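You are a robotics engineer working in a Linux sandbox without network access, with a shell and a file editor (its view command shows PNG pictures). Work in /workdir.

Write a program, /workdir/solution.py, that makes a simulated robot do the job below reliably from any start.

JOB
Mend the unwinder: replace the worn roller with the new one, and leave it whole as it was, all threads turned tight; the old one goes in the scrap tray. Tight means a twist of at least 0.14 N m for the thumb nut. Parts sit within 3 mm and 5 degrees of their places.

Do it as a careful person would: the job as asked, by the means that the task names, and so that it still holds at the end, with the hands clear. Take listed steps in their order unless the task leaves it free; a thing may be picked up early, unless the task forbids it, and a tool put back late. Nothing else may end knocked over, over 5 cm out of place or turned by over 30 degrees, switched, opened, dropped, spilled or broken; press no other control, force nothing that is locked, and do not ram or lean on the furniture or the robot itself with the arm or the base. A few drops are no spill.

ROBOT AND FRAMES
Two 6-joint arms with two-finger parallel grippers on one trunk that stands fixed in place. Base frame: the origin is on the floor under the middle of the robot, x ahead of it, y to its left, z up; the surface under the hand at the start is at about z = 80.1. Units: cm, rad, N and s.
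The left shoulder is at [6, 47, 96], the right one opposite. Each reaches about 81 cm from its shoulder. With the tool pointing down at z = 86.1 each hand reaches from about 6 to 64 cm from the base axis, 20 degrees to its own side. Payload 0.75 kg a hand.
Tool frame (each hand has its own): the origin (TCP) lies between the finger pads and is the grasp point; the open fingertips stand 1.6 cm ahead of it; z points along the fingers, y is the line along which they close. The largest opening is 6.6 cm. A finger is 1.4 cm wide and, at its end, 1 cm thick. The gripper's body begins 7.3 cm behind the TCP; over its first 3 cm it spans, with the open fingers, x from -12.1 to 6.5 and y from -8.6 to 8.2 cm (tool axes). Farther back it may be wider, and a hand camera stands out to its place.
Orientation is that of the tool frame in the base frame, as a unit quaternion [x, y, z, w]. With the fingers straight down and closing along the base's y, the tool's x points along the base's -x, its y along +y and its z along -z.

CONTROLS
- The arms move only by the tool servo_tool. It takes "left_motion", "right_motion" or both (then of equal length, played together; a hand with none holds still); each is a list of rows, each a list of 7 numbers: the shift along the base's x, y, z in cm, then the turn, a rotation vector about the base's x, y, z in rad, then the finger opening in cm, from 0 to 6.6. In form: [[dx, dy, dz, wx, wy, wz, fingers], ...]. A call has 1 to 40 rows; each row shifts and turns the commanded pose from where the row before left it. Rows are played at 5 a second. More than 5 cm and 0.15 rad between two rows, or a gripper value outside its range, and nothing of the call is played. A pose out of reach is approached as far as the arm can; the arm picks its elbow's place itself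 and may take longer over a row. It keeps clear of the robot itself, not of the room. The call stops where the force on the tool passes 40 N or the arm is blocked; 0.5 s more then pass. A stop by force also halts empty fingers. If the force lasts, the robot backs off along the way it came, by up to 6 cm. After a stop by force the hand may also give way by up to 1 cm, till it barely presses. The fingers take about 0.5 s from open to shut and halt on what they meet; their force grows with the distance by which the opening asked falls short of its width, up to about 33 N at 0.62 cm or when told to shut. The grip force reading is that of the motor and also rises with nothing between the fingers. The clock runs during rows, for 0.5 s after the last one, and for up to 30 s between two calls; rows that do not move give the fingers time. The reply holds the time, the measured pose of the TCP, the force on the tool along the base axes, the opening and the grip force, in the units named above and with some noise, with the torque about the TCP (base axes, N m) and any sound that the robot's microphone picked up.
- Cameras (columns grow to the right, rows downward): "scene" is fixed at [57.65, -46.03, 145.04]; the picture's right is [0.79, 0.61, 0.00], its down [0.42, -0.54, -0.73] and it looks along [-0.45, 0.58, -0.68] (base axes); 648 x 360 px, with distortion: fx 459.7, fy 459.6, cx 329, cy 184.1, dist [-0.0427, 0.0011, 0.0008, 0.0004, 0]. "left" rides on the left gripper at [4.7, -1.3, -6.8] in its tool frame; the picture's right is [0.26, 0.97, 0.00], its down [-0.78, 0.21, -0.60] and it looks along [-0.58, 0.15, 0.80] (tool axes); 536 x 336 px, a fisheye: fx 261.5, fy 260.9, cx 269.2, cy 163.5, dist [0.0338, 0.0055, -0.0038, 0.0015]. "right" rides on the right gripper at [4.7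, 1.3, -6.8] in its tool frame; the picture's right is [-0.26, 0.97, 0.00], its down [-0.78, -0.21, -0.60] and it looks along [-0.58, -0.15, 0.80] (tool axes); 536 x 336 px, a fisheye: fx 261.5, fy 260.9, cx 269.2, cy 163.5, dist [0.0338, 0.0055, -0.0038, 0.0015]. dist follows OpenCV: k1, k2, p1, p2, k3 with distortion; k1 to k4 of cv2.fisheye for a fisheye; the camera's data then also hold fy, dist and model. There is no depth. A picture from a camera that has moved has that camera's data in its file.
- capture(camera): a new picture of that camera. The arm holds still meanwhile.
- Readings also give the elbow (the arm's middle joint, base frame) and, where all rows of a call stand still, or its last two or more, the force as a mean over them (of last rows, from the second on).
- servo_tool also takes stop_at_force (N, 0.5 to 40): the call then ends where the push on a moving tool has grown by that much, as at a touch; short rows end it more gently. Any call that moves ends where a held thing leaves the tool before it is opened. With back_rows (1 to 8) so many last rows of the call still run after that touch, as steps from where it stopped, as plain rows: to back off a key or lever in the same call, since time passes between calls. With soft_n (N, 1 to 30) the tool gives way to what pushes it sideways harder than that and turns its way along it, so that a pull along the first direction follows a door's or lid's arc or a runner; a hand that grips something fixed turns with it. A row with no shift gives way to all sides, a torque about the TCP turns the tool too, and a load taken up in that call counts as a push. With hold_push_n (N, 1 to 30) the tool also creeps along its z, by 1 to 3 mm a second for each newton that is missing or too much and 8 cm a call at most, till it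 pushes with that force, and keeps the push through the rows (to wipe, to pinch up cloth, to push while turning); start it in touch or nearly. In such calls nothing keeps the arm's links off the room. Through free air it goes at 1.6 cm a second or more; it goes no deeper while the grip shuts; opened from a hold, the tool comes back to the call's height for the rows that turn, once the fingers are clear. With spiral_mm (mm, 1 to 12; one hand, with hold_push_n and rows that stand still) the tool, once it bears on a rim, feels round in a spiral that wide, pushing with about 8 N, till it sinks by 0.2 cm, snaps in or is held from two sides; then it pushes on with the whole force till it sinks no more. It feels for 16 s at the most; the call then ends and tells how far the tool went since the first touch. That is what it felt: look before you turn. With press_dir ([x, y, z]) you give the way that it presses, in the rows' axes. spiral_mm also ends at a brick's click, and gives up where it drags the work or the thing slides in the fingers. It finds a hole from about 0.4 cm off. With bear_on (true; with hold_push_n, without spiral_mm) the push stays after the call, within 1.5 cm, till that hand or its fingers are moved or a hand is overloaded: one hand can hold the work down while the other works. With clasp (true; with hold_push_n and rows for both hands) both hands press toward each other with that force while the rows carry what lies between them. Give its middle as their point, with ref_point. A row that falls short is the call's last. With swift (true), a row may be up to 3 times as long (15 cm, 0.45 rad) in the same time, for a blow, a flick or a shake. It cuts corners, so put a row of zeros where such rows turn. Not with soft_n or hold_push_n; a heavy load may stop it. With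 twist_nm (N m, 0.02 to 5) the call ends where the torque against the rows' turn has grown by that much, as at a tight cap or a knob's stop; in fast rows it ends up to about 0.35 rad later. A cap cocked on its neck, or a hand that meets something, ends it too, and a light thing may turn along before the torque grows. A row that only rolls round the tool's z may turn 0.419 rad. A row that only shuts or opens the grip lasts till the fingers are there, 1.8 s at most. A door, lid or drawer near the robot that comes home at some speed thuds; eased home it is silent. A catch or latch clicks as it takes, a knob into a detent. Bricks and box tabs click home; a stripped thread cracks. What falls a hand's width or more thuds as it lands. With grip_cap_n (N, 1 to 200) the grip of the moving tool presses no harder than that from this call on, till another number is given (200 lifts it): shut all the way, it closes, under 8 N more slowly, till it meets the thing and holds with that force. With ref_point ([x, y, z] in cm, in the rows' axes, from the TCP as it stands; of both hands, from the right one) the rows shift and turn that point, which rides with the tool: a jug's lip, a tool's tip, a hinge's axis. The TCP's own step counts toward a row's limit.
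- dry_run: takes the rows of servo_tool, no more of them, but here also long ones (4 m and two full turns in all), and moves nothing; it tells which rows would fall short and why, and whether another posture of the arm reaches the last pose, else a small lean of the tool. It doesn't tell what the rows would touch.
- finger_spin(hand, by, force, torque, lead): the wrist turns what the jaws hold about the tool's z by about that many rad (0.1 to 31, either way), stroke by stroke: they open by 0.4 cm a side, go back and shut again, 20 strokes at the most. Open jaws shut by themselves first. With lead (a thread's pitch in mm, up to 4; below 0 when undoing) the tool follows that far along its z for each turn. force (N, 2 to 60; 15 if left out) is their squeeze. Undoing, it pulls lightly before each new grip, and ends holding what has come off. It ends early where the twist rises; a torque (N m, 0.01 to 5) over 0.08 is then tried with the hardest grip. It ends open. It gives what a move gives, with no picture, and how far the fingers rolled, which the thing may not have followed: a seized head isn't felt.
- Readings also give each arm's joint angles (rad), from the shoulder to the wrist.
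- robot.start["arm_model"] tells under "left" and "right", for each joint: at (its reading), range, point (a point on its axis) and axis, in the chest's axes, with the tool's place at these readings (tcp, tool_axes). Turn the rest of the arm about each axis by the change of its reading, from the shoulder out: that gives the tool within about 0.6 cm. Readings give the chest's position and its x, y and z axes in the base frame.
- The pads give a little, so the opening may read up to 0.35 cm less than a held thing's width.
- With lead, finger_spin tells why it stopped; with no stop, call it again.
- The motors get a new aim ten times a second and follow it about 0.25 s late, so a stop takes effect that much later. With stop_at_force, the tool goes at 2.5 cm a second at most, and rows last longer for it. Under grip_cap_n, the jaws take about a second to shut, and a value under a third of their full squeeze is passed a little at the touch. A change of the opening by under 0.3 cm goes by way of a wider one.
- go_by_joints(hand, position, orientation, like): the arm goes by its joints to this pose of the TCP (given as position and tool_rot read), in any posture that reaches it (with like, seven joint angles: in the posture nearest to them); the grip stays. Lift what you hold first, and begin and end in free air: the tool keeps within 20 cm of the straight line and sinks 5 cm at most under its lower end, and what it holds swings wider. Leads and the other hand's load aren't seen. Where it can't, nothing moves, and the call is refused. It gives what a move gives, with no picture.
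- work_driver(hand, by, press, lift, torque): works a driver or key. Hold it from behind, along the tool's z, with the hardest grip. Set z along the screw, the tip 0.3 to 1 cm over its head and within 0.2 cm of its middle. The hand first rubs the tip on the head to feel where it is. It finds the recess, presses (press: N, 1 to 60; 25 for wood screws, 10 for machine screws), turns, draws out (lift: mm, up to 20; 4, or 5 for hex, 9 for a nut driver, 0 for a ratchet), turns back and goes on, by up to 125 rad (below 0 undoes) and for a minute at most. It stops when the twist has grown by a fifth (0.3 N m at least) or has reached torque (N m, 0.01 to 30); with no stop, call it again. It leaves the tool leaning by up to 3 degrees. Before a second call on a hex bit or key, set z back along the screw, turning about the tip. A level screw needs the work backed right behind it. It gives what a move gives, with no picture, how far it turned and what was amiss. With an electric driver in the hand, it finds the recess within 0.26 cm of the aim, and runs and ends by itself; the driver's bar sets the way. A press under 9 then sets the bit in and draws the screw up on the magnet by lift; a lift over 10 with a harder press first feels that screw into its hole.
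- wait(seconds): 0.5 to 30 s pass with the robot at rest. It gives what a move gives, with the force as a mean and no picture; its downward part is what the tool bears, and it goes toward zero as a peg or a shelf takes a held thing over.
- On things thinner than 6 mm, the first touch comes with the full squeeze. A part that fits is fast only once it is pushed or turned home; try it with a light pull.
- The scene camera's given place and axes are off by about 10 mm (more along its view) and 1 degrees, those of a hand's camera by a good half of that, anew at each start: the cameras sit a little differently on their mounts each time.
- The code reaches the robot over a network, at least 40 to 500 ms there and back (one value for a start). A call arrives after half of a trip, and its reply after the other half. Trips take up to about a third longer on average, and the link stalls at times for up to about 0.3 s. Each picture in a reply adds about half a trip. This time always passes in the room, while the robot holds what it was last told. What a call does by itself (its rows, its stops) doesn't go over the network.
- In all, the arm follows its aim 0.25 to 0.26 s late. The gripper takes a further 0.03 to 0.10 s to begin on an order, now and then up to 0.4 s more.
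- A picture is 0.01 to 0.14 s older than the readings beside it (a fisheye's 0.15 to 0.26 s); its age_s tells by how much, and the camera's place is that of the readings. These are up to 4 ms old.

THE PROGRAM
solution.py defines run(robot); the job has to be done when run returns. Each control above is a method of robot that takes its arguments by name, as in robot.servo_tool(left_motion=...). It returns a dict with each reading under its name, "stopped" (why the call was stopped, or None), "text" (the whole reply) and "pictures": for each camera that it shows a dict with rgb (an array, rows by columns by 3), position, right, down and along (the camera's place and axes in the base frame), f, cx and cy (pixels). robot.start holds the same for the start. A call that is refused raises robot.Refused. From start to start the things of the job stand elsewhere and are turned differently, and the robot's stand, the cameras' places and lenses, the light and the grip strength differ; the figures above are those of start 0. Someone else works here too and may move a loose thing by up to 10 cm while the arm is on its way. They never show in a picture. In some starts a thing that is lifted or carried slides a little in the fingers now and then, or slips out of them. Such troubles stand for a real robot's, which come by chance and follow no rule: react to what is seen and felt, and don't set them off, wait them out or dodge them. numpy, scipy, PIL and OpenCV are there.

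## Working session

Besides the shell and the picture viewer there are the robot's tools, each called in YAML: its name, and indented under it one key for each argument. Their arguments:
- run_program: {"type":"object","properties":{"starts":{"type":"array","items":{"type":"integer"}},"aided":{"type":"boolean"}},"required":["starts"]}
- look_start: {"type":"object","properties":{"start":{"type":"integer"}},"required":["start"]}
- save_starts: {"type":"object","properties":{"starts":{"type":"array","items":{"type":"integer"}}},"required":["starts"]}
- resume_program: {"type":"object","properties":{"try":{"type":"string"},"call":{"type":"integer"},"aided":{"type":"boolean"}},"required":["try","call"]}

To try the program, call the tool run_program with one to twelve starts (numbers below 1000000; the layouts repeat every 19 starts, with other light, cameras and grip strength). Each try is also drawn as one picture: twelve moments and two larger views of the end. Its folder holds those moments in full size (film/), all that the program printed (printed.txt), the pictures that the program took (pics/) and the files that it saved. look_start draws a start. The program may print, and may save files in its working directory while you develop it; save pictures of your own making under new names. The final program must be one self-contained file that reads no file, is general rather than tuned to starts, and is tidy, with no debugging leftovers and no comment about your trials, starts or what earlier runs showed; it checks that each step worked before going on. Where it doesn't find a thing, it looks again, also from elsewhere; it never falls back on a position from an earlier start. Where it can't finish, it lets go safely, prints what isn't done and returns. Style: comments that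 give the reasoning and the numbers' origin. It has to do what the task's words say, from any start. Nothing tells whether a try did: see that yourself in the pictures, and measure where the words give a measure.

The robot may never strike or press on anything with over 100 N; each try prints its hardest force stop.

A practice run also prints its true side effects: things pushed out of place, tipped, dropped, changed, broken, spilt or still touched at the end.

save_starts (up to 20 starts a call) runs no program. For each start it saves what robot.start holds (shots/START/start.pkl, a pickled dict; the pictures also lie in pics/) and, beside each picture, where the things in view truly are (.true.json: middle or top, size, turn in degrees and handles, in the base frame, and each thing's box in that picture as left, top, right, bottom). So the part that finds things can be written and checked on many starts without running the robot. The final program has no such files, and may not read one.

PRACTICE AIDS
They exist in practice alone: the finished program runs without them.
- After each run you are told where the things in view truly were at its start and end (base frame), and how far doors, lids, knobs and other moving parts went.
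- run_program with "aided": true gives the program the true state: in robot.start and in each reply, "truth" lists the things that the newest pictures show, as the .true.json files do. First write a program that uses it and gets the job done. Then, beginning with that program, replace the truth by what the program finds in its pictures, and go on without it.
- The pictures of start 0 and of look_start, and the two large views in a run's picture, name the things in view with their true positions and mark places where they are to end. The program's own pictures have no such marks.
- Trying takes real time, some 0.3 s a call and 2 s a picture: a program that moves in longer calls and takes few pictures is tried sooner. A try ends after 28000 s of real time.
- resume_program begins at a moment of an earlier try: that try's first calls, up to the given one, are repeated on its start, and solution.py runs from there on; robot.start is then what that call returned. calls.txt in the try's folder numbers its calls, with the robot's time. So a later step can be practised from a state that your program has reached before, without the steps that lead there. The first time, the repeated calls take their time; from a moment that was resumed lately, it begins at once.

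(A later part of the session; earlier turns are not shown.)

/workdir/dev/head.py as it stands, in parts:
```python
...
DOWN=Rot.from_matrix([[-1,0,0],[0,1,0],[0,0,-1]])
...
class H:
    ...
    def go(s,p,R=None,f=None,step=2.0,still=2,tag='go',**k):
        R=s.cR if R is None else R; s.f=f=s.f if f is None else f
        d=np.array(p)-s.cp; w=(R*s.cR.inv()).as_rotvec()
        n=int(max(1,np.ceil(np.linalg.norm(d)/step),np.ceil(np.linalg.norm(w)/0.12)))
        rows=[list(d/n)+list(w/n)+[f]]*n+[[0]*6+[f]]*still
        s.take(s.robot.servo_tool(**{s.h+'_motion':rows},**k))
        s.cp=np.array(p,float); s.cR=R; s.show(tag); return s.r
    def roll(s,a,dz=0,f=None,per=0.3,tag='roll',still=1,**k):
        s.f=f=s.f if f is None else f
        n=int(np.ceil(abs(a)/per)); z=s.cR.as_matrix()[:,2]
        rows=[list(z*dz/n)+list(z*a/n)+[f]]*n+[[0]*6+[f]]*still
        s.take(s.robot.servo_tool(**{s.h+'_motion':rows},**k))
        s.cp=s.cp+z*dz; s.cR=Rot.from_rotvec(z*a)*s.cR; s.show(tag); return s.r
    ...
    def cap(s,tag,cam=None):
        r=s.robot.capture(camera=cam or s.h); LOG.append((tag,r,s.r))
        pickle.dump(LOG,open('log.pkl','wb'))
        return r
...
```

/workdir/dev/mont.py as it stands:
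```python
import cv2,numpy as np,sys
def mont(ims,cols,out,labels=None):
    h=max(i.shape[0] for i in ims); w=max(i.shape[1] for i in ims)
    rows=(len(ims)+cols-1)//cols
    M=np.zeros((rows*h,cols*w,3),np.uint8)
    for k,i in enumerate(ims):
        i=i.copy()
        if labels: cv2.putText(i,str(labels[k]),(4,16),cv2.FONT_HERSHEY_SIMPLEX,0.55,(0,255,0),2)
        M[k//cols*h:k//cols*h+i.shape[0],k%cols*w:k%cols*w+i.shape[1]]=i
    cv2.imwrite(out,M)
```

View /workdir/view/a.png

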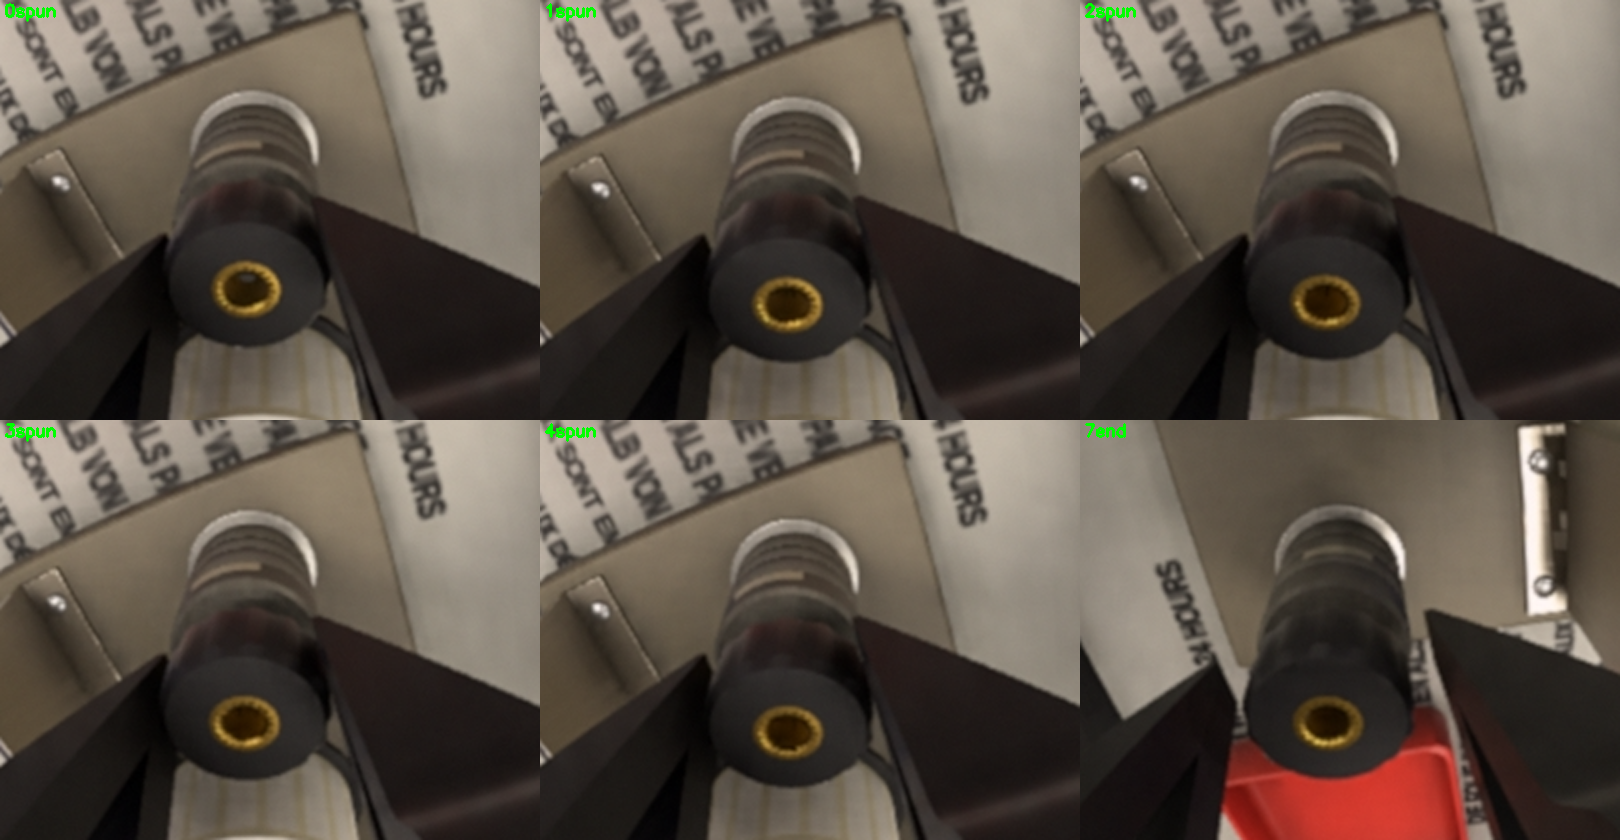

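```bash
cd /workdir
cat dev/head.py > solution.py; cat >> solution.py <<'E'
def pose(yaw,lean=0): return Rot.from_rotvec([0,0,yaw])*Rot.from_rotvec([0,-lean,0])*DOWN
def run(robot):
    R=H(robot,'right')
    R.cp=R.p-[-0.06,-0.36,-0.12]+[0,0,0.7]; R.cR=Rot.from_rotvec(np.radians([-1.6,-0.5,2.0])).inv()*R.R; R.f=3.8
    R.cp=R.p-[-0.12,-0.37,-0.83]
    R.go(R.cp,DOWN,f=3.8)
    R.go(R.cp,f=0,tag='shut'); R.cap('held')
    R.go(R.cp+[0,0,2],step=0.4); R.cap('up2')
    R.go(R.cp+[0,0,3],step=0.5); R.cap('up5')
    R.go([39,-7,93]); R.go([39,-7,84]); R.cap('low')
    R.go([39,-7,81.0],step=0.3); R.go(R.cp,f=4.5); R.cap('down')
    R.go([39,-7,93]); R.cap('nut above')
    WATCH[0]='worn roller'
    S=np.array([29.05,-3.35,0])
    R.go(S+[0,0,93]); R.cap('nonut')
    R.go(S+[0.1,0.2,85.3],step=1); R.cap('at'); R.go(R.cp,f=0,tag='shut'); R.cap('held')
    for i in range(4): R.go(R.cp+[0,0,2.2],step=0.4)
    R.cap('up')
    R.go([27.3,-14.3,93]); R.go([27.3,-14.3,83.3],step=0.7); R.go(R.cp,f=5); R.cap('tray')
    R.go([27.3,-14.3,93],f=6.6)
    for off,yaw,lean in [((0,0,90),0,0),((0,0,95),0,0),((-3,2,96),0.6,0),((0,0,91),1.2,0.4),((0,0,90),0.6,0.5),((0,3,97),1.6,0),((2,3,96),2.6,0),((-4,4,97),-0.5,0),((0,2,94),-1.2,0),((0,0,90),-0.3,0.4),((-4,4,101),0,0)]:
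        R.go(S+off,pose(yaw,lean),step=3); R.cap(f'v{yaw},{lean}')
    R.cap('scene','scene')
E
```

```text
(no output)
```

resume_program:
  try: "runs/005_start0"
  call: 113
  aided: true

```text
start 0: the program ran to its end; ended at 303 s after 54 calls; force stops 3, the hardest at 50 N; side effects: none; picture: runs/006_start0/film.png
truly, at the start (base frame, cm): new roller middle [42.0, 6.6, 82.0], turned -75.0 degrees; thumb nut middle [29.2, -3.3, 86.8], turned -90.0 degrees; worn roller middle [29.2, -3.3, 84.0], turned -90.0 degrees; scrap tray top [27.3, -14.3, 80.4], turned 93.0 degrees; unwinder middle [31.0, 1.5, 83.7], turned -90.0 degrees; read button middle [48.2, -0.2, 81.4], slid to -0.0 (shut 0.0, open 0.4); scrap tray middle [27.3, -14.3, 81.2], turned 93.0 degrees; reagent reservoir middle [52.0, -13.5, 81.5], turned -94.0 degrees; well plate lid middle [52.0, 33.8, 81.7], turned -93.0 degrees; six-well plate middle [52.0, 33.8, 81.0], turned -93.0 degrees; shaker power switch middle [67.4, 1.8, 86.1], turned to 0.0 degrees (shut 0.0, open 60.0); lab beaker middle [69.5, 11.5, 84.7], turned -90.0 degrees; barcode label middle [66.9, 17.6, 80.6], turned 1.0 degrees; wash bottle middle [63.5, -17.4, 90.5], turned 110.0 degrees; shaker speed dial middle [67.4, -9.6, 86.1], turned to 0.0 degrees (shut 0.0, open 300.0); twelve-well plate middle [66.8, 24.0, 81.0], turned -89.0 degrees
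truly, at the end (base frame, cm): new roller middle [42.0, 6.6, 82.0], turned -75.0 degrees; thumb nut middle [46.1, -11.1, 80.7], turned -70.0 degrees; worn roller middle [38.0, -7.0, 81.5], turned -95.0 degrees; scrap tray top [27.3, -14.3, 80.4], turned 93.0 degrees; unwinder middle [30.3, 0.0, 83.7], turned -90.0 degrees; read button middle [48.2, -0.2, 81.4], slid to -0.0 (shut 0.0, open 0.4); scrap tray middle [27.3, -14.3, 81.2], turned 93.0 degrees; well plate lid middle [52.0, 33.8, 81.7], turned -93.0 degrees; reagent reservoir middle [52.1, -13.5, 81.5], turned -94.0 degrees; six-well plate middle [52.0, 33.8, 81.0], turned -93.0 degrees; labeller power switch middle [52.8, 44.9, 83.9], turned to 60.0 degrees (shut 0.0, open 60.0); shaker power switch middle [67.4, 1.8, 86.1], turned to 0.0 degrees (shut 0.0, open 60.0); wash bottle middle [63.5, -17.4, 90.5], turned 110.0 degrees; lab beaker middle [69.5, 11.5, 84.7], turned -90.0 degrees; barcode label middle [66.9, 17.6, 80.6], turned 1.0 degrees; shaker speed dial middle [67.4, -9.6, 86.1], turned to 0.0 degrees (shut 0.0, open 300.0)
truly, parts that move: read button slides from 0 (shut) to 4 (open) mm: -0 at the start, -0 to -0 on the way, -0 at the end; shaker power switch turns from 0 (shut) to 60 (open) degrees: 0 at the start, 0 to 0 on the way, 0 at the end; shaker speed dial turns from 0 (shut) to 300 (open) degrees: 0 at the start, 0 to 0 on the way, 0 at the end; labeller power switch turns from 0 (shut) to 60 (open) degrees: 60 at the start, 60 to 60 on the way, 60 at the end
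.5 stopped in row 10 (right hand): the force on the tool passed its limit at 50 N (the readings are from after the stop); the commanded pose is now the measured one [38.0, -7.0, 81.5] -95.0 90
go         t=271.4 p[29.03 -4.98 84.37] e[1.73 9.32 1.07] rot[-5.2  2.3  1.7] F[1.2, 2.7, 0.7] T[-0.21, 0.19, 0.0] op 4.98 g 0.1  [38.0, -7.0, 81.5] -95.0 90
go         t=273.9 p[28.96 -5.   92.89] e[ 1.66  9.3  -0.11] rot[-7.   3.2  1.7] F[1.5, 2.4, -7.4] T[0.22, -0.21, -0.02] op 6.58 g 0.2  [38.0, -7.0, 81.5] -95.0 90
go         t=275.7 p[30.54  3.86 92.41] e[1.49 7.21 2.41] rot[-4.9  2.1  1.7] F[-4.5, -9.3, 0.0] T[0.24, -0.19, 0.01] op 6.58 g 0.1  [38.0, -7.0, 81.5] -95.0 90
go         t=277.1 p[30.45  3.75 92.63] e[ 1.4   7.1  -2.37] rot[-5.2  2.2  1.8] F[-2.4, -7.2, 0.1] T[0.28, -0.2, 0.03] op 6.58 g 0.1  [38.0, -7.0, 81.5] -95.0 90
go         t=278.8 p[29.15  4.35 92.19] e[ 3.1   5.7  -3.81] rot[ -6.    0.6 -19.3] F[-1.5, -4.4, -2.9] T[0.33, -0.07, -0.02] op 6.58 g 0.1  [38.0, -7.0, 81.5] -95.0 90
go         t=281.6 p[31.32  2.41 87.43] e[ 2.27  5.76 -3.57] rot[ -2.8   5.6 -18.9] F[3.3, 12.4, 5.3] T[-0.51, -0.03, -0.21] op 6.58 g 0.0  [38.0, -7.0, 81.5] -95.0 90
go         t=284.3 p[31.91  2.16 87.35] e[ 2.86  5.51 -2.65] rot[  2.7   5.5 -18.2] F[-3.2, -11.9, 1.6] T[0.31, -0.03, 0.08] op 6.62 g 0.1  [38.0, -7.0, 81.5] -95.0 90
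go         t=287.4 p[31.59  5.22 93.67] e[ 2.54  5.57 -3.33] rot[ -0.3  -4.4 -24. ] F[-5.2, -9.3, 0.9] T[0.14, -0.07, -0.02] op 6.62 g 0.1  [38.0, -7.0, 81.5] -95.0 90
go         t=290.8 p[33.45  5.07 90.59] e[ 2.4   5.42 -5.41] rot[  1.2  -1.4 -24. ] F[10.3, 22.7, 1.7] T[-0.32, 0.06, -0.03] op 6.62 g 0.1  [38.0, -7.0, 81.5] -95.0 90
go         t=294.1 p[31.61  5.14 92.69] e[ 6.56  4.49 -4.31] rot[-4.5 -1.2 89. ] F[1.7, 2.1, 3.1] T[-0.24, 0.12, 0.04] op 6.62 g 0.1  [38.0, -7.0, 81.5] -95.0 90
go         t=296.9 p[35.21  3.07 88.93] e[ 6.16  4.42 -5.07] rot[-5.4  2.3 89.3] F[3.3, 7.6, 1.9] T[-0.33, 0.1, -0.01] op 6.62 g 0.1  [38.0, -7.0, 81.5] -95.0 90
go         t=300.1 p[35.62  3.19 89.27] e[ 6.57  6.54 -0.73] rot[-32.2   1.6  77.2] F[0.3, 3.7, 2.3] T[-0.15, 0.11, -0.12] op 6.54 g 0.1 stopped in row 11 (right hand): the force on the tool passed its limit at 40 N (the readings are from after the stop); the commanded pose is now the measured one [38.0, -7.0, 81.5] -95.0 90
go         t=302.2 p[32.42  6.39 97.95] e[ 7.37  5.74 -3.05] rot[ -3.7 -12.3  78.1] F[-6.2, -13.1, -1.9] T[0.18, -0.19, -0.01] op 6.6 g 0.1  [38.0, -7.0, 81.5] -95.0 90
```

```bash
cd /workdir; head -19 runs/006_start0/printed.txt | cut -c1-230
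```

```text
go         t=227.9 p[29.1  -3.42 87.33] e[-0.19 -0.27 -1.72] rot[-1.   0.1  2.1] F[4.3, 8.7, -0.7] T[-0.25, 0.05, -0.02] op 3.83 g 0.1  [29.0, -3.3, 87.4] 75.0 0
shut       t=229.4 p[29.16 -3.48 87.32] e[-0.13 -0.33 -1.73] rot[-1.   0.   1.9] F[6.0, 11.3, 3.6] T[-0.45, 0.09, -0.04] op 2.85 g 32.7  [29.0, -3.3, 87.4] 75.0 0
go         t=231.9 p[29.05 -3.51 87.9 ] e[-0.24 -0.36 -3.15] rot[-1.5  0.5  2.1] F[2.6, 4.6, -11.8] T[0.57, -0.23, 0.03] op 2.85 g 33.5  [29.0, -3.3, 87.4] 75.0 0
go         t=234.7 p[29.06 -3.45 91.01] e[-0.23 -0.3  -3.04] rot[-2.1  0.9  1.9] F[0.9, 1.8, -7.4] T[0.37, -0.16, -0.03] op 2.85 g 33.0  [29.0, -3.2, 90.4] 75.0 2
go         t=237.4 p[38.68 -7.06 92.02] e[-0.32 -0.06 -0.98] rot[ 0.2 -0.3  1.9] F[-11.1, -12.9, -3.4] T[0.21, -0.15, -0.03] op 2.81 g 33.0  [39.3, -6.9, 90.9] 67.0 33
go         t=239.7 p[40.12 -7.09 84.56] e[ 1.12 -0.09  0.56] rot[ 1.6 -2.2  1.1] F[9.7, 4.4, 9.6] T[-0.09, 0.27, -0.15] op 2.81 g 32.8  [46.1, -11.1, 80.7] -70.0 0
go         t=243.2 p[40.27 -7.17 83.11] e[ 1.27 -0.17  2.11] rot[ 2.1 -2.8  1.4] F[7.1, 1.0, 31.3] T[-0.56, 0.36, -0.03] op 2.8 g 33.0  [46.1, -11.1, 80.7] -70.0 0
go         t=244.7 p[39.77 -7.21 81.78] e[ 0.77 -0.21  0.78] rot[ 1.1 -1.8  1.7] F[1.1, -3.7, 16.9] T[-0.52, 0.18, 0.03] op 4.51 g 0.5  [46.1, -11.1, 80.7] -70.0 0
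go         t=247.5 p[39.01 -7.36 89.86] e[ 0.01 -0.36 -3.14] rot[-2.1  1.4  1.9] F[0.6, 1.4, -7.0] T[0.22, -0.25, 0.06] op 4.52 g 0.1  [46.1, -11.1, 80.7] -70.0 0
go         t=250.2 p[28.92 -3.5  90.45] e[-0.13 -0.15 -2.55] rot[-2.1  0.7  1.9] F[9.7, 17.4, -1.6] T[-0.25, 0.2, 0.03] op 4.52 g 0.0  [38.0, -7.0, 81.5] -95.0 90
go         t=253.3 p[29.01 -3.08 84.76] e[-0.14  0.07 -0.54] rot[ 0.3 -0.5  1.9] F[1.6, 1.8, 4.1] T[-0.23, 0.2, 0.03] op 4.52 g 0.0  [38.0, -7.0, 81.5] -95.0 90
shut       t=255.5 p[29.08 -3.43 84.64] e[-0.07 -0.28 -0.66] rot[-0.5 -0.5  1.9] F[1.3, 2.1, 12.3] T[-0.9, 0.0, 0.02] op 0.75 g 33.1  [38.0, -7.0, 81.5] -95.0 90
go         t=258.2 p[28.79 -3.71 84.86] e[-0.36 -0.56 -2.64] rot[-1.5  0.5  1.8] F[-2.5, -3.7, -15.0] T[0.19, -0.07, -0.06] op 0.75 g 33.1  [38.0, -7.0, 81.5] -95.0 90
go         t=260.6 p[28.68 -4.   85.79] e[-0.47 -0.85 -3.91] rot[-3.2  1.5  1.8] F[-3.7, -5.4, -19.2] T[-0.3, 0.03, -0.05] op 0.75 g 33.4  [38.0, -7.0, 81.5] -95.0 90
go         t=263.0 p[28.57 -4.22 86.63] e[-0.58 -1.07 -5.27] rot[-4.6  2.1  1.9] F[1.6, 2.8, -24.5] T[-0.28, -0.02, 0.01] op 0.75 g 32.7  [38.0, -7.0, 81.5] -95.0 90
go         t=265.3 p[28.57 -4.15 88.06] e[-0.58 -1.   -6.04] rot[-5.5  2.8  2.1] F[4.6, 8.9, -26.7] T[-0.39, 0.02, 0.13] op 0.74 g 32.6  [38.0, -7.0, 81.5] -95.0 90
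go         t=266.9 p[28.17 -5.36 86.57] e[ 0.87  8.94 -6.43] rot[-7.2  3.7  2.1] F[-11.3, -20.6, -10.7] T[-0.16, 0.1, 0.0] op 0.74 g 33.0 stopped in row 2 (right hand): the force on the tool passed its limit at 40 N (the readings 
go         t=269.4 p[29.   -5.   84.35] e[1.7  9.3  1.05] rot[-5.3  2.3  1.7] F[2.4, 0.1, -3.3] T[1.34, -0.36, 0.01] op 1.01 g 33.5 stopped in row 10 (right hand): the force on the tool passed its limit at 50 N (the readings are f
go         t=271.4 p[29.03 -4.98 84.37] e[1.73 9.32 1.07] rot[-5.2  2.3  1.7] F[1.2, 2.7, 0.7] T[-0.21, 0.19, 0.0] op 4.98 g 0.1  [38.0, -7.0, 81.5] -95.0 90
```

View /workdir/runs/006_start0/film.png

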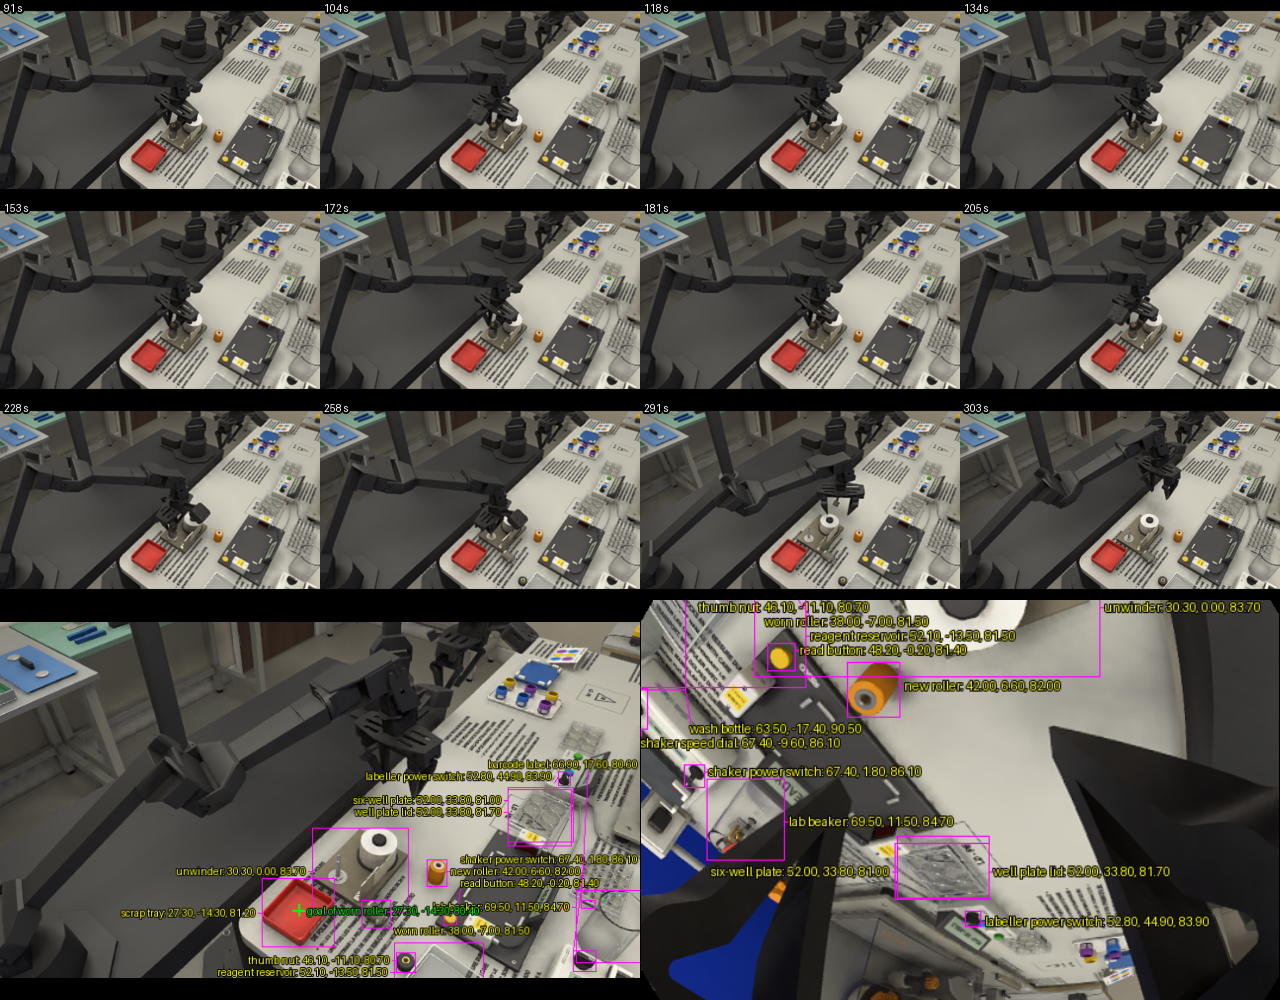

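```bash
cd /workdir; cat dev/head.py > solution.py; cat >> solution.py <<'E'
def pose(yaw,lean=0): return Rot.from_rotvec([0,0,yaw])*Rot.from_rotvec([0,-lean,0])*DOWN
def run(robot):
    pickle.dump(robot.start['arm_model'],open('model.pkl','wb'))
    rng=np.random.default_rng(1)
    L=H(robot,'left'); R=H(robot,'right')
    R.go([30,-25,105],DOWN)
    for c in ([30,22,95],[42,10,93]):
        L.go(np.array(c)+[0,0,3],DOWN)
        for i in range(22):
            L.go(np.array(c)+rng.uniform(-2.5,2.5,3)+[0,0,1],Rot.from_rotvec(rng.uniform(-.08,.08,3))*DOWN,step=1.0)
    L.go([30,25,105],DOWN)
    for c in ([30,-12,95],):
        R.go(np.array(c)+[0,0,3],DOWN)
        for i in range(22):
            R.go(np.array(c)+rng.uniform(-2.5,2.5,3)+[0,0,1],Rot.from_rotvec(rng.uniform(-.08,.08,3))*DOWN,step=1.0)
    R.go([30,-12,96],DOWN)
    for i in range(4):
        R.roll(-1.5,dz=-0.04); R.roll(1.5,dz=-0.04,per=0.4)
E
cat > dev/kin.py <<'E'
import numpy as np
from scipy.spatial.transform import Rotation as Rot
J=[0,1,3,4,5,6]
class Kin:
    def __init__(s,m,chest=(0,0,96.)):
        s.at=np.array(m['at'])[J]; s.pt=np.array(m['point'])[J]+chest; s.ax=np.array(m['axis'])[J]; s.ax/=np.linalg.norm(s.ax,axis=1)[:,None]
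        s.tcp=np.array(m['tcp'])+chest; s.R0=Rot.from_matrix(np.array(m['tool_axes']).T); s.rng=np.array(m['range'])[J]
    def fk(s,q):
        R=np.eye(3); t=np.zeros(3); A=[];P=[]
        for i in range(6):
            A.append(R@s.ax[i]); P.append(R@s.pt[i]+t)
            Ri=Rot.from_rotvec(s.ax[i]*(q[i]-s.at[i])).as_matrix()
            t=t+R@(s.pt[i]-Ri@s.pt[i]); R=R@Ri
        p=R@s.tcp+t
        A=np.array(A); Jm=np.vstack([np.cross(A,p-np.array(P)).T,A.T])
        return p,Rot.from_matrix(R)*s.R0,Jm
    def ik(s,p,R,q):
        q=np.array(q,float)
        for i in range(50):
            pp,RR,Jm=s.fk(q); e=np.r_[p-pp,(R*RR.inv()).as_rotvec()]
            if np.abs(e).max()<1e-6: break
            d=np.linalg.solve(Jm,e); q+=d*min(1,0.2/np.abs(d).max())
        return q
E
```

```text
(no output)
```

run_program:
  starts: [19,4]
  aided: true

```text
start 19: the program ran to its end; ended at 146 s after 80 calls; force stops 0; side effects: none; picture: runs/007_start19/film.png
truly, at the start (base frame, cm): new roller middle [42.0, 6.6, 82.0], turned -75.0 degrees; thumb nut middle [29.2, -3.3, 86.8], turned -90.0 degrees; worn roller middle [29.2, -3.3, 84.0], turned -90.0 degrees; scrap tray top [27.3, -14.3, 80.4], turned 93.0 degrees; unwinder middle [31.0, 1.5, 83.7], turned -90.0 degrees; scrap tray middle [27.3, -14.3, 81.2], turned 93.0 degrees; read button middle [48.2, -0.2, 81.4], slid to -0.0 (shut 0.0, open 0.4); reagent reservoir middle [52.0, -13.5, 81.5], turned -94.0 degrees; well plate lid middle [52.0, 33.8, 81.7], turned -93.0 degrees; six-well plate middle [52.0, 33.8, 81.0], turned -93.0 degrees; wash bottle middle [63.5, -17.4, 90.5], turned 110.0 degrees; shaker power switch middle [67.4, 1.8, 86.1], turned to 0.0 degrees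 (shut 0.0, open 60.0); lab beaker middle [69.5, 11.5, 84.7], turned -90.0 degrees; twelve-well plate middle [66.8, 24.0, 81.0], turned -89.0 degrees; labeller power switch middle [52.8, 44.9, 83.9], turned to 60.0 degrees (shut 0.0, open 60.0); shaker speed dial middle [67.4, -9.6, 86.1], turned to 0.0 degrees (shut 0.0, open 300.0)
truly, at the end (base frame, cm): new roller middle [42.0, 6.6, 82.0], turned -75.0 degrees; thumb nut middle [29.2, -3.3, 86.8], turned -90.0 degrees; worn roller middle [29.2, -3.3, 84.0], turned -90.0 degrees; scrap tray top [27.3, -14.3, 80.4], turned 93.0 degrees; scrap tray middle [27.3, -14.3, 81.2], turned 93.0 degrees; unwinder middle [31.0, 1.5, 83.7], turned -90.0 degrees; reagent reservoir middle [52.0, -13.5, 81.5], turned -94.0 degrees; well plate lid middle [52.0, 33.8, 81.7], turned -93.0 degrees; six-well plate middle [52.0, 33.8, 81.0], turned -93.0 degrees; wash bottle middle [63.5, -17.4, 90.5], turned 110.0 degrees; labeller power switch middle [52.8, 44.9, 83.9], turned to 60.0 degrees (shut 0.0, open 60.0); shaker speed dial middle [67.4, -9.6, 86.1], turned to 0.0 degrees (shut 0.0, open 300.0); shaker power switch middle [67.4, 1.8, 86.1], turned to 0.0 degrees (shut 0.0, open 60.0); twelve-well plate middle [66.8, 24.0, 81.0], turned -89.0 degrees
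truly, parts that move: read button slides from 0 (shut) to 4 (open) mm: -0 at the start, -0 to -0 on the way, -0 at the end; shaker power switch turns from 0 (shut) to 60 (open) degrees: 0 at the start, 0 to 0 on the way, 0 at the end; labeller power switch turns from 0 (shut) to 60 (open) degrees: 60 at the start, 60 to 60 on the way, 60 at the end; shaker speed dial turns from 0 (shut) to 300 (open) degrees: 0 at the start, 0 to 0 on the way, 0 at the end
0  [29.2, -3.3, 86.8] -90.0 0
go         t=122.7 p[ 31.35 -14.56  96.91] e[-0.32 -0.32 -0.73] rot[-0.6  0.7 -0.1] F[-3.9, -2.1, -6.5] T[0.19, -0.27, 0.01] op 6.6 g 0.1  [29.2, -3.3, 86.8] -90.0 0
go         t=124.7 p[ 28.3  -12.55  94.82] e[-0.   -0.26 -0.88] rot[-1.   0.8 -0.2] F[8.1, 12.1, 0.0] T[-0.23, 0.23, -0.01] op 6.6 g 0.1  [29.2, -3.3, 86.8] -90.0 0
go         t=125.9 p[ 28.59 -12.92  95.24] e[ 0.07 -0.19 -0.98] rot[-0.6  0.8 -0.2] F[6.9, 8.5, -3.7] T[0.31, -0.1, -0.03] op 6.6 g 0.1  [29.2, -3.3, 86.8] -90.0 0
go         t=127.7 p[ 30.72 -10.69  95.49] e[-0.24 -0.36  0.2 ] rot[ 0.3 -0.5  0.2] F[-8.9, -10.0, -1.5] T[0.11, -0.23, -0.01] op 6.6 g 0.1  [29.2, -3.3, 86.8] -90.0 0
go         t=129.6 p[ 28.55 -12.39  94.52] e[ 0.06 -0.28 -0.91] rot[-0.8  0.7  0.1] F[9.3, 12.3, -0.4] T[-0.24, 0.27, 0.07] op 6.6 g 0.1  [29.2, -3.3, 86.8] -90.0 0
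go         t=131.0 p[ 29.44 -11.72  94.99] e[-0.44 -0.42 -0.43] rot[-0.8 -0.  -0.2] F[-3.4, -4.1, -3.6] T[-0.29, 0.09, 0.01] op 6.6 g 0.1  [29.2, -3.3, 86.8] -90.0 0
go         t=132.2 p[ 29.62 -12.28  96.24] e[-0.38 -0.28  0.24] rot[ 0.6 -0.2 -0.3] F[-7.6, -10.7, -3.1] T[0.34, -0.1, -0.07] op 6.6 g 0.0  [29.2, -3.3, 86.8] -90.0 0
roll       t=134.2 p[ 29.82 -12.26  96.33] e[-0.18 -0.26  0.29] rot[0.1 1.5 0.1] F[-2.7, -3.9, 0.6] T[-0.16, 0.19, -0.01] op 6.6 g 0.1  [29.2, -3.3, 86.8] -90.0 0
roll       t=135.8 p[ 30.05 -12.19  96.03] e[ 0.05 -0.19 -0.05] rot[ 0.1  0.2 -0.1] F[2.0, 2.1, 2.2] T[-0.1, 0.15, 0.02] op 6.6 g 0.0  [29.2, -3.3, 86.8] -90.0 0
roll       t=137.6 p[ 29.87 -12.3   96.31] e[-0.13 -0.3   0.19] rot[ 0.1  1.4 -0.1] F[-8.2, -8.8, -2.3] T[0.16, -0.25, -0.07] op 6.6 g 0.1  [29.2, -3.3, 86.8] -90.0 0
roll       t=139.2 p[ 30.06 -12.22  96.04] e[ 0.06 -0.22 -0.12] rot[0.  0.  0.2] F[5.3, 6.3, 2.9] T[-0.32, 0.12, 0.03] op 6.6 g 0.0  [29.2, -3.3, 86.8] -90.0 0
roll       t=141.0 p[ 29.78 -12.29  96.37] e[-0.22 -0.29  0.17] rot[-0.1  1.5 -0.2] F[-6.6, -9.2, -2.6] T[0.23, -0.24, 0.0] op 6.6 g 0.1  [29.2, -3.3, 86.8] -90.0 0
roll       t=142.7 p[ 29.98 -12.21  96.12] e[-0.02 -0.21 -0.12] rot[-0.2  0.2  0. ] F[4.3, 6.7, 2.0] T[-0.19, 0.18, 0.04] op 6.6 g 0.1  [29.2, -3.3, 86.8] -90.0 0
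roll       t=144.5 p[ 29.66 -12.3   96.22] e[-0.34 -0.3  -0.06] rot[-0.2  1.5  0.1] F[-5.5, -7.5, -4.8] T[0.2, -0.23, -0.01] op 6.6 g 0.1  [29.2, -3.3, 86.8] -90.0 0
roll       t=146.2 p[ 29.97 -12.25  96.08] e[-0.03 -0.25 -0.24] rot[-0.3  0.1  0.2] F[3.8, 4.5, 1.2] T[-0.15, 0.12, 0.02] op 6.6 g 0.1  [29.2, -3.3, 86.8] -90.0 0

start 4: the program ran to its end; ended at 154 s after 80 calls; force stops 0; side effects: none; picture: runs/007_start4/film.png
truly, at the start (base frame, cm): new roller middle [34.2, -0.2, 82.0], turned -178.0 degrees; thumb nut middle [39.2, 6.7, 86.8], turned -90.0 degrees; worn roller middle [39.2, 6.7, 84.0], turned -90.0 degrees; scrap tray top [43.8, -7.4, 80.4], turned -86.0 degrees; scrap tray middle [43.8, -7.4, 81.2], turned -86.0 degrees; unwinder middle [41.0, 11.5, 83.7], turned -90.0 degrees; reagent reservoir middle [62.0, -3.5, 81.5], turned -94.0 degrees; wash bottle middle [73.5, -7.4, 90.5], turned 110.0 degrees; well plate lid middle [62.0, 43.8, 81.7], turned -93.0 degrees; six-well plate middle [62.0, 43.8, 81.0], turned -93.0 degrees
truly, at the end (base frame, cm): new roller middle [34.2, -0.2, 82.0], turned -178.0 degrees; thumb nut middle [39.2, 6.7, 86.8], turned -90.0 degrees; worn roller middle [39.2, 6.7, 84.0], turned -90.0 degrees; scrap tray top [43.8, -7.4, 80.4], turned -86.0 degrees; scrap tray middle [43.8, -7.4, 81.2], turned -86.0 degrees; unwinder middle [41.0, 11.5, 83.7], turned -90.0 degrees; reagent reservoir middle [62.0, -3.5, 81.5], turned -94.0 degrees; well plate lid middle [62.0, 43.8, 81.7], turned -93.0 degrees; wash bottle middle [73.5, -7.4, 90.5], turned 110.0 degrees; six-well plate middle [62.0, 43.8, 81.0], turned -93.0 degrees
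truly, parts that move: shaker power switch turns from 0 (shut) to 60 (open) degrees: 0 at the start, 0 to 0 on the way, 0 at the end; shaker speed dial turns from 0 (shut) to 300 (open) degrees: 0 at the start, 0 to 0 on the way, 0 at the end; shaker platform turns from 0 (shut) to 360 (open) degrees: 0 at the start, 0 to 0 on the way, 0 at the end
p 6.6 g 0.1  [39.2, 6.7, 86.8] -90.0 0
go         t=129.1 p[ 31.43 -14.44  97.18] e[-0.24 -0.2  -0.46] rot[-0.5  0.5 -0.2] F[-5.0, -4.6, -7.4] T[0.17, -0.3, -0.04] op 6.6 g 0.1  [39.2, 6.7, 86.8] -90.0 0
go         t=131.2 p[ 28.29 -12.41  95.09] e[-0.01 -0.12 -0.61] rot[-1.   0.5  0.3] F[9.1, 14.7, 1.2] T[-0.2, 0.24, 0.01] op 6.6 g 0.0  [39.2, 6.7, 86.8] -90.0 0
go         t=132.5 p[ 28.5  -12.81  95.52] e[-0.02 -0.08 -0.7 ] rot[-0.5  0.8 -0.2] F[7.2, 9.3, -2.2] T[0.31, -0.12, -0.06] op 6.6 g 0.1  [39.2, 6.7, 86.8] -90.0 0
go         t=134.4 p[ 30.74 -10.59  95.77] e[-0.22 -0.26  0.48] rot[ 0.3 -0.6  0.2] F[-10.3, -11.9, -3.2] T[0.19, -0.26, -0.06] op 6.6 g 0.0  [39.2, 6.7, 86.8] -90.0 0
go         t=136.3 p[ 28.54 -12.2   94.89] e[ 0.05 -0.09 -0.54] rot[-0.8  0.2  0.2] F[9.0, 14.2, 1.9] T[-0.21, 0.25, 0.01] op 6.6 g 0.0  [39.2, 6.7, 86.8] -90.0 0
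go         t=137.9 p[ 29.62 -11.69  95.47] e[-0.26 -0.39  0.05] rot[-0.7 -0.  -0. ] F[-6.2, -8.0, -2.6] T[-0.27, 0.14, -0.04] op 6.6 g 0.1  [39.2, 6.7, 86.8] -90.0 0
go         t=139.2 p[ 29.83 -12.19  96.57] e[-0.17 -0.19  0.57] rot[ 0.7 -0.5 -0.1] F[-6.8, -9.7, -3.2] T[0.21, -0.03, -0.02] op 6.6 g 0.0  [39.2, 6.7, 86.8] -90.0 0
roll       t=141.1 p[ 29.84 -12.2   96.57] e[-0.16 -0.2   0.53] rot[ 0.   1.3 -0.1] F[-9.8, -12.1, -4.7] T[0.13, -0.27, -0.01] op 6.6 g 0.0  [39.2, 6.7, 86.8] -90.0 0
roll       t=142.8 p[ 30.06 -12.05  96.41] e[ 0.06 -0.05  0.33] rot[ 0.2 -0.1  0.2] F[4.2, 4.5, 3.1] T[0.04, 0.12, 0.01] op 6.6 g 0.0  [39.2, 6.7, 86.8] -90.0 0
roll       t=144.7 p[ 29.9  -12.17  96.6 ] e[-0.1  -0.17  0.48] rot[ 0.3  1.4 -0.2] F[-6.4, -7.4, -1.3] T[0.03, -0.16, -0.01] op 6.6 g 0.1  [39.2, 6.7, 86.8] -90.0 0
roll       t=146.4 p[ 30.07 -12.04  96.41] e[ 0.07 -0.04  0.25] rot[0.2 0.1 0.3] F[5.1, 6.1, 2.8] T[-0.11, 0.18, -0.01] op 6.6 g 0.0  [39.2, 6.7, 86.8] -90.0 0
roll       t=148.4 p[ 29.82 -12.18  96.6 ] e[-0.18 -0.18  0.4 ] rot[ 0.1  1.5 -0.4] F[-5.5, -8.4, -2.6] T[0.2, -0.07, -0.04] op 6.6 g 0.1  [39.2, 6.7, 86.8] -90.0 0
roll       t=150.1 p[ 30.1  -12.    96.55] e[0.1  0.   0.31] rot[ 0.2 -0.1  0.3] F[2.6, 4.0, 2.3] T[0.2, 0.0, -0.01] op 6.6 g 0.0  [39.2, 6.7, 86.8] -90.0 0
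roll       t=152.0 p[ 29.82 -12.28  96.62] e[-0.18 -0.28  0.34] rot[-0.1  1.5 -0.1] F[-7.7, -10.5, -4.9] T[0.26, -0.15, -0.03] op 6.6 g 0.0  [39.2, 6.7, 86.8] -90.0 0
roll       t=153.7 p[ 30.02 -12.05  96.48] e[ 0.02 -0.05  0.16] rot[ 0.   0.  -0.1] F[-0.9, -0.9, -1.8] T[0.3, -0.08, 0.02] op 6.6 g 0.0  [39.2, 6.7, 86.8] -90.0 0
```

```bash
cd /workdir; python3 - <<'E'
import sys,pickle; sys.path.insert(0,'dev')
from kin import *
np.set_printoptions(precision=2,suppress=True,linewidth=200)
for run in ['007_start19','007_start4']:
    M=pickle.load(open(f'runs/{run}/model.pkl','rb')); mv=pickle.load(open(f'runs/{run}/mov.pkl','rb'))
    for h,rg in (('left',range(2,24)),('left',range(25,47)),('right',range(49,71))):
        K=Kin(M[h]); E=[];T=[];D=[];prev=None; FKe=[]
        for i in rg:
            tag,hh,cp,cq,r=mv[i]; assert hh==h
            q=np.array(r[h+'_joint angles'])[J]
            p,R,Jm=K.fk(q); FKe.append(p-r[h+'_position'])
            qc=K.ik(cp,Rot.from_quat(cq),q)
            qm=K.ik(np.array(r[h+'_position']),Rot.from_quat(r[h+'_tool_rot']),q)
            F=np.r_[np.array(r[h+'_contact_force'])/100,r[h+'_torque']]
            tau=Jm.T@F
            if prev is not None: E.append(np.degrees(qm-qc)); T.append(tau); D.append(np.degrees(qc-prev))
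            prev=qc
        E=np.array(E);T=np.array(T);D=np.array(D)
        print(run,h,'q',q,'fk err',np.abs(FKe).max(0))
        for j in range(6):
            up=D[:,j]>1.5; dn=D[:,j]<-1.5
            k,b=np.polyfit(np.radians(E[:,j]),T[:,j],1)
            print(f'  j{j} err(deg) up {E[up,j].mean():.2f}+-{E[up,j].std():.2f} dn {E[dn,j].mean():.2f}+-{E[dn,j].std():.2f} tau up {T[up,j].mean():.2f} dn {T[dn,j].mean():.2f}  k {k:.1f} b {b:.2f} res {np.std(T[:,j]-k*np.radians(E[:,j])-b):.2f}')
E
```

```text
007_start19 left q [ 0.88 -0.03  1.96  0.    1.15  0.89] fk err [0.04 0.08 0.05]
  j0 err(deg) up -0.14+-0.15 dn 0.15+-0.12 tau up -0.24 dn 0.26  k 44.6 b -0.00 res 0.27
  j1 err(deg) up -1.34+-0.16 dn 0.35+-0.15 tau up 0.33 dn 0.01  k -10.7 b -0.06 res 0.88
  j2 err(deg) up -0.01+-0.13 dn 0.82+-0.22 tau up -3.52 dn 4.14  k 421.5 b -2.44 res 1.63
  j3 err(deg) up -0.05+-0.17 dn 0.31+-0.14 tau up -0.11 dn -0.02  k 25.0 b -0.09 res 0.18
  j4 err(deg) up -0.18+-0.25 dn 0.33+-0.15 tau up 0.92 dn -0.73  k -101.8 b 0.21 res 2.02
  j5 err(deg) up -0.13+-0.17 dn 0.22+-0.18 tau up -0.01 dn 0.02  k 1.8 b -0.00 res 0.04
007_start19 left q [ 0.85  0.56  1.15 -0.06  1.45  0.78] fk err [0.05 0.07 0.07]
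  j0 err(deg) up -0.11+-0.08 dn 0.21+-0.08 tau up -0.29 dn 0.36  k 75.4 b -0.11 res 0.45
  j1 err(deg) up -1.35+-0.16 dn 1.20+-0.12 tau up 1.82 dn -0.65  k -47.2 b 0.43 res 0.87
  j2 err(deg) up 0.80+-0.26 dn 1.99+-0.39 tau up -4.90 dn 5.01  k 378.2 b -9.17 res 2.38
  j3 err(deg) up -0.08+-0.19 dn 0.33+-0.12 tau up -0.09 dn 0.03  k 8.5 b -0.07 res 0.16
  j4 err(deg) up -1.10+-0.34 dn -0.38+-0.20 tau up 2.60 dn -3.48  k -314.3 b -4.02 res 2.82
  j5 err(deg) up 0.01+-0.14 dn 0.25+-0.21 tau up -0.01 dn 0.03  k 1.9 b -0.00 res 0.03
007_start19 right q [0.97 0.23 1.65 0.03 1.21 1.  ] fk err [0.05 0.03 0.06]
  j0 err(deg) up -0.30+-0.08 dn 0.08+-0.14 tau up -0.27 dn 0.31  k 77.2 b 0.14 res 0.32
  j1 err(deg) up -1.22+-0.32 dn 0.86+-0.14 tau up 0.76 dn 0.70  k 1.3 b 0.65 res 0.86
  j2 err(deg) up 0.58+-0.14 dn 1.45+-0.14 tau up -3.61 dn 3.28  k 418.0 b -7.52 res 0.97
  j3 err(deg) up -0.16+-0.24 dn 0.11+-0.13 tau up 0.02 dn -0.02  k 2.8 b -0.01 res 0.17
  j4 err(deg) up -0.63+-0.21 dn -0.21+-0.17 tau up 0.16 dn -1.46  k -237.9 b -2.55 res 1.90
  j5 err(deg) up -0.18+-0.16 dn 0.19+-0.26 tau up -0.02 dn 0.00  k 1.9 b -0.01 res 0.03
007_start4 left q [ 0.88 -0.03  1.96 -0.    1.15  0.89] fk err [0.05 0.06 0.06]
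  j0 err(deg) up 0.01+-0.13 dn 0.37+-0.06 tau up -0.21 dn 0.35  k 70.5 b -0.19 res 0.23
  j1 err(deg) up -1.21+-0.10 dn 0.53+-0.14 tau up 0.32 dn 0.04  k -1.9 b 0.02 res 0.98
  j2 err(deg) up 0.15+-0.15 dn 1.04+-0.14 tau up -3.48 dn 4.29  k 447.3 b -4.15 res 1.32
  j3 err(deg) up -0.25+-0.11 dn 0.09+-0.12 tau up 0.03 dn -0.03  k 5.3 b -0.01 res 0.19
  j4 err(deg) up -0.42+-0.21 dn 0.15+-0.17 tau up 0.90 dn -0.80  k -111.1 b -0.24 res 2.06
  j5 err(deg) up -0.10+-0.24 dn 0.42+-0.11 tau up -0.02 dn 0.02  k 2.2 b -0.01 res 0.03
007_start4 left q [ 0.85  0.57  1.15 -0.06  1.44  0.78] fk err [0.06 0.06 0.09]
  j0 err(deg) up -0.02+-0.07 dn 0.34+-0.07 tau up -0.26 dn 0.46  k 79.9 b -0.19 res 0.40
  j1 err(deg) up -1.47+-0.19 dn 1.30+-0.13 tau up 2.16 dn -0.65  k -51.2 b 0.61 res 0.92
  j2 err(deg) up 1.13+-0.19 dn 2.51+-0.40 tau up -5.02 dn 5.72  k 375.1 b -11.45 res 2.10
  j3 err(deg) up -0.27+-0.08 dn 0.14+-0.12 tau up -0.02 dn 0.05  k 0.8 b -0.02 res 0.16
  j4 err(deg) up -1.61+-0.36 dn -0.70+-0.16 tau up 3.12 dn -3.53  k -331.9 b -6.31 res 2.58
  j5 err(deg) up 0.02+-0.10 dn 0.37+-0.18 tau up -0.02 dn 0.01  k 4.0 b -0.02 res 0.02
007_start4 right q [0.97 0.22 1.64 0.03 1.22 0.99] fk err [0.08 0.05 0.07]
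  j0 err(deg) up -0.10+-0.09 dn 0.08+-0.07 tau up -0.04 dn 0.40  k 97.9 b 0.16 res 0.20
  j1 err(deg) up -1.16+-0.19 dn 0.94+-0.13 tau up 1.16 dn 0.16  k -25.3 b 0.53 res 0.95
  j2 err(deg) up -0.03+-0.09 dn 0.81+-0.18 tau up -4.79 dn 3.98  k 520.0 b -3.79 res 1.33
  j3 err(deg) up -0.22+-0.19 dn -0.03+-0.18 tau up 0.04 dn 0.14  k 2.6 b 0.08 res 0.18
  j4 err(deg) up -0.25+-0.12 dn 0.28+-0.13 tau up 0.36 dn -1.68  k -123.7 b -0.78 res 2.52
  j5 err(deg) up -0.16+-0.17 dn 0.16+-0.16 tau up -0.04 dn 0.02  k 6.4 b -0.00 res 0.04
```

```bash
cd /workdir; python3 - <<'E'
import sys,pickle; sys.path.insert(0,'dev')
from mont import *
L=pickle.load(open('runs/006_start0/log.pkl','rb'))
print([(i,l[0]) for i,l in enumerate(L)])
ims=[];lab=[]
for i in (2,6,7,10,11,12):
    im=L[i][1]['pictures']['right']['rgb'][:,:,::-1]
    ims.append(cv2.resize(im[0:230,110:400],None,fx=2,fy=2,interpolation=cv2.INTER_CUBIC)); lab.append(i)
mont(ims,3,'view/a.png',lab)
E
```

```text
[(0, 'held'), (1, 'up2'), (2, 'up5'), (3, 'low'), (4, 'down'), (5, 'nut above'), (6, 'nonut'), (7, 'at'), (8, 'held'), (9, 'up'), (10, 'tray'), (11, 'v0,0'), (12, 'v0,0'), (13, 'v0.6,0'), (14, 'v1.2,0.4'), (15, 'v0.6,0.5'), (16, 'v1.6,0'), (17, 'v2.6,0'), (18, 'v-0.5,0'), (19, 'v-1.2,0'), (20, 'v-0.3,0.4'), (21, 'v0,0'), (22, 'scene')]
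```

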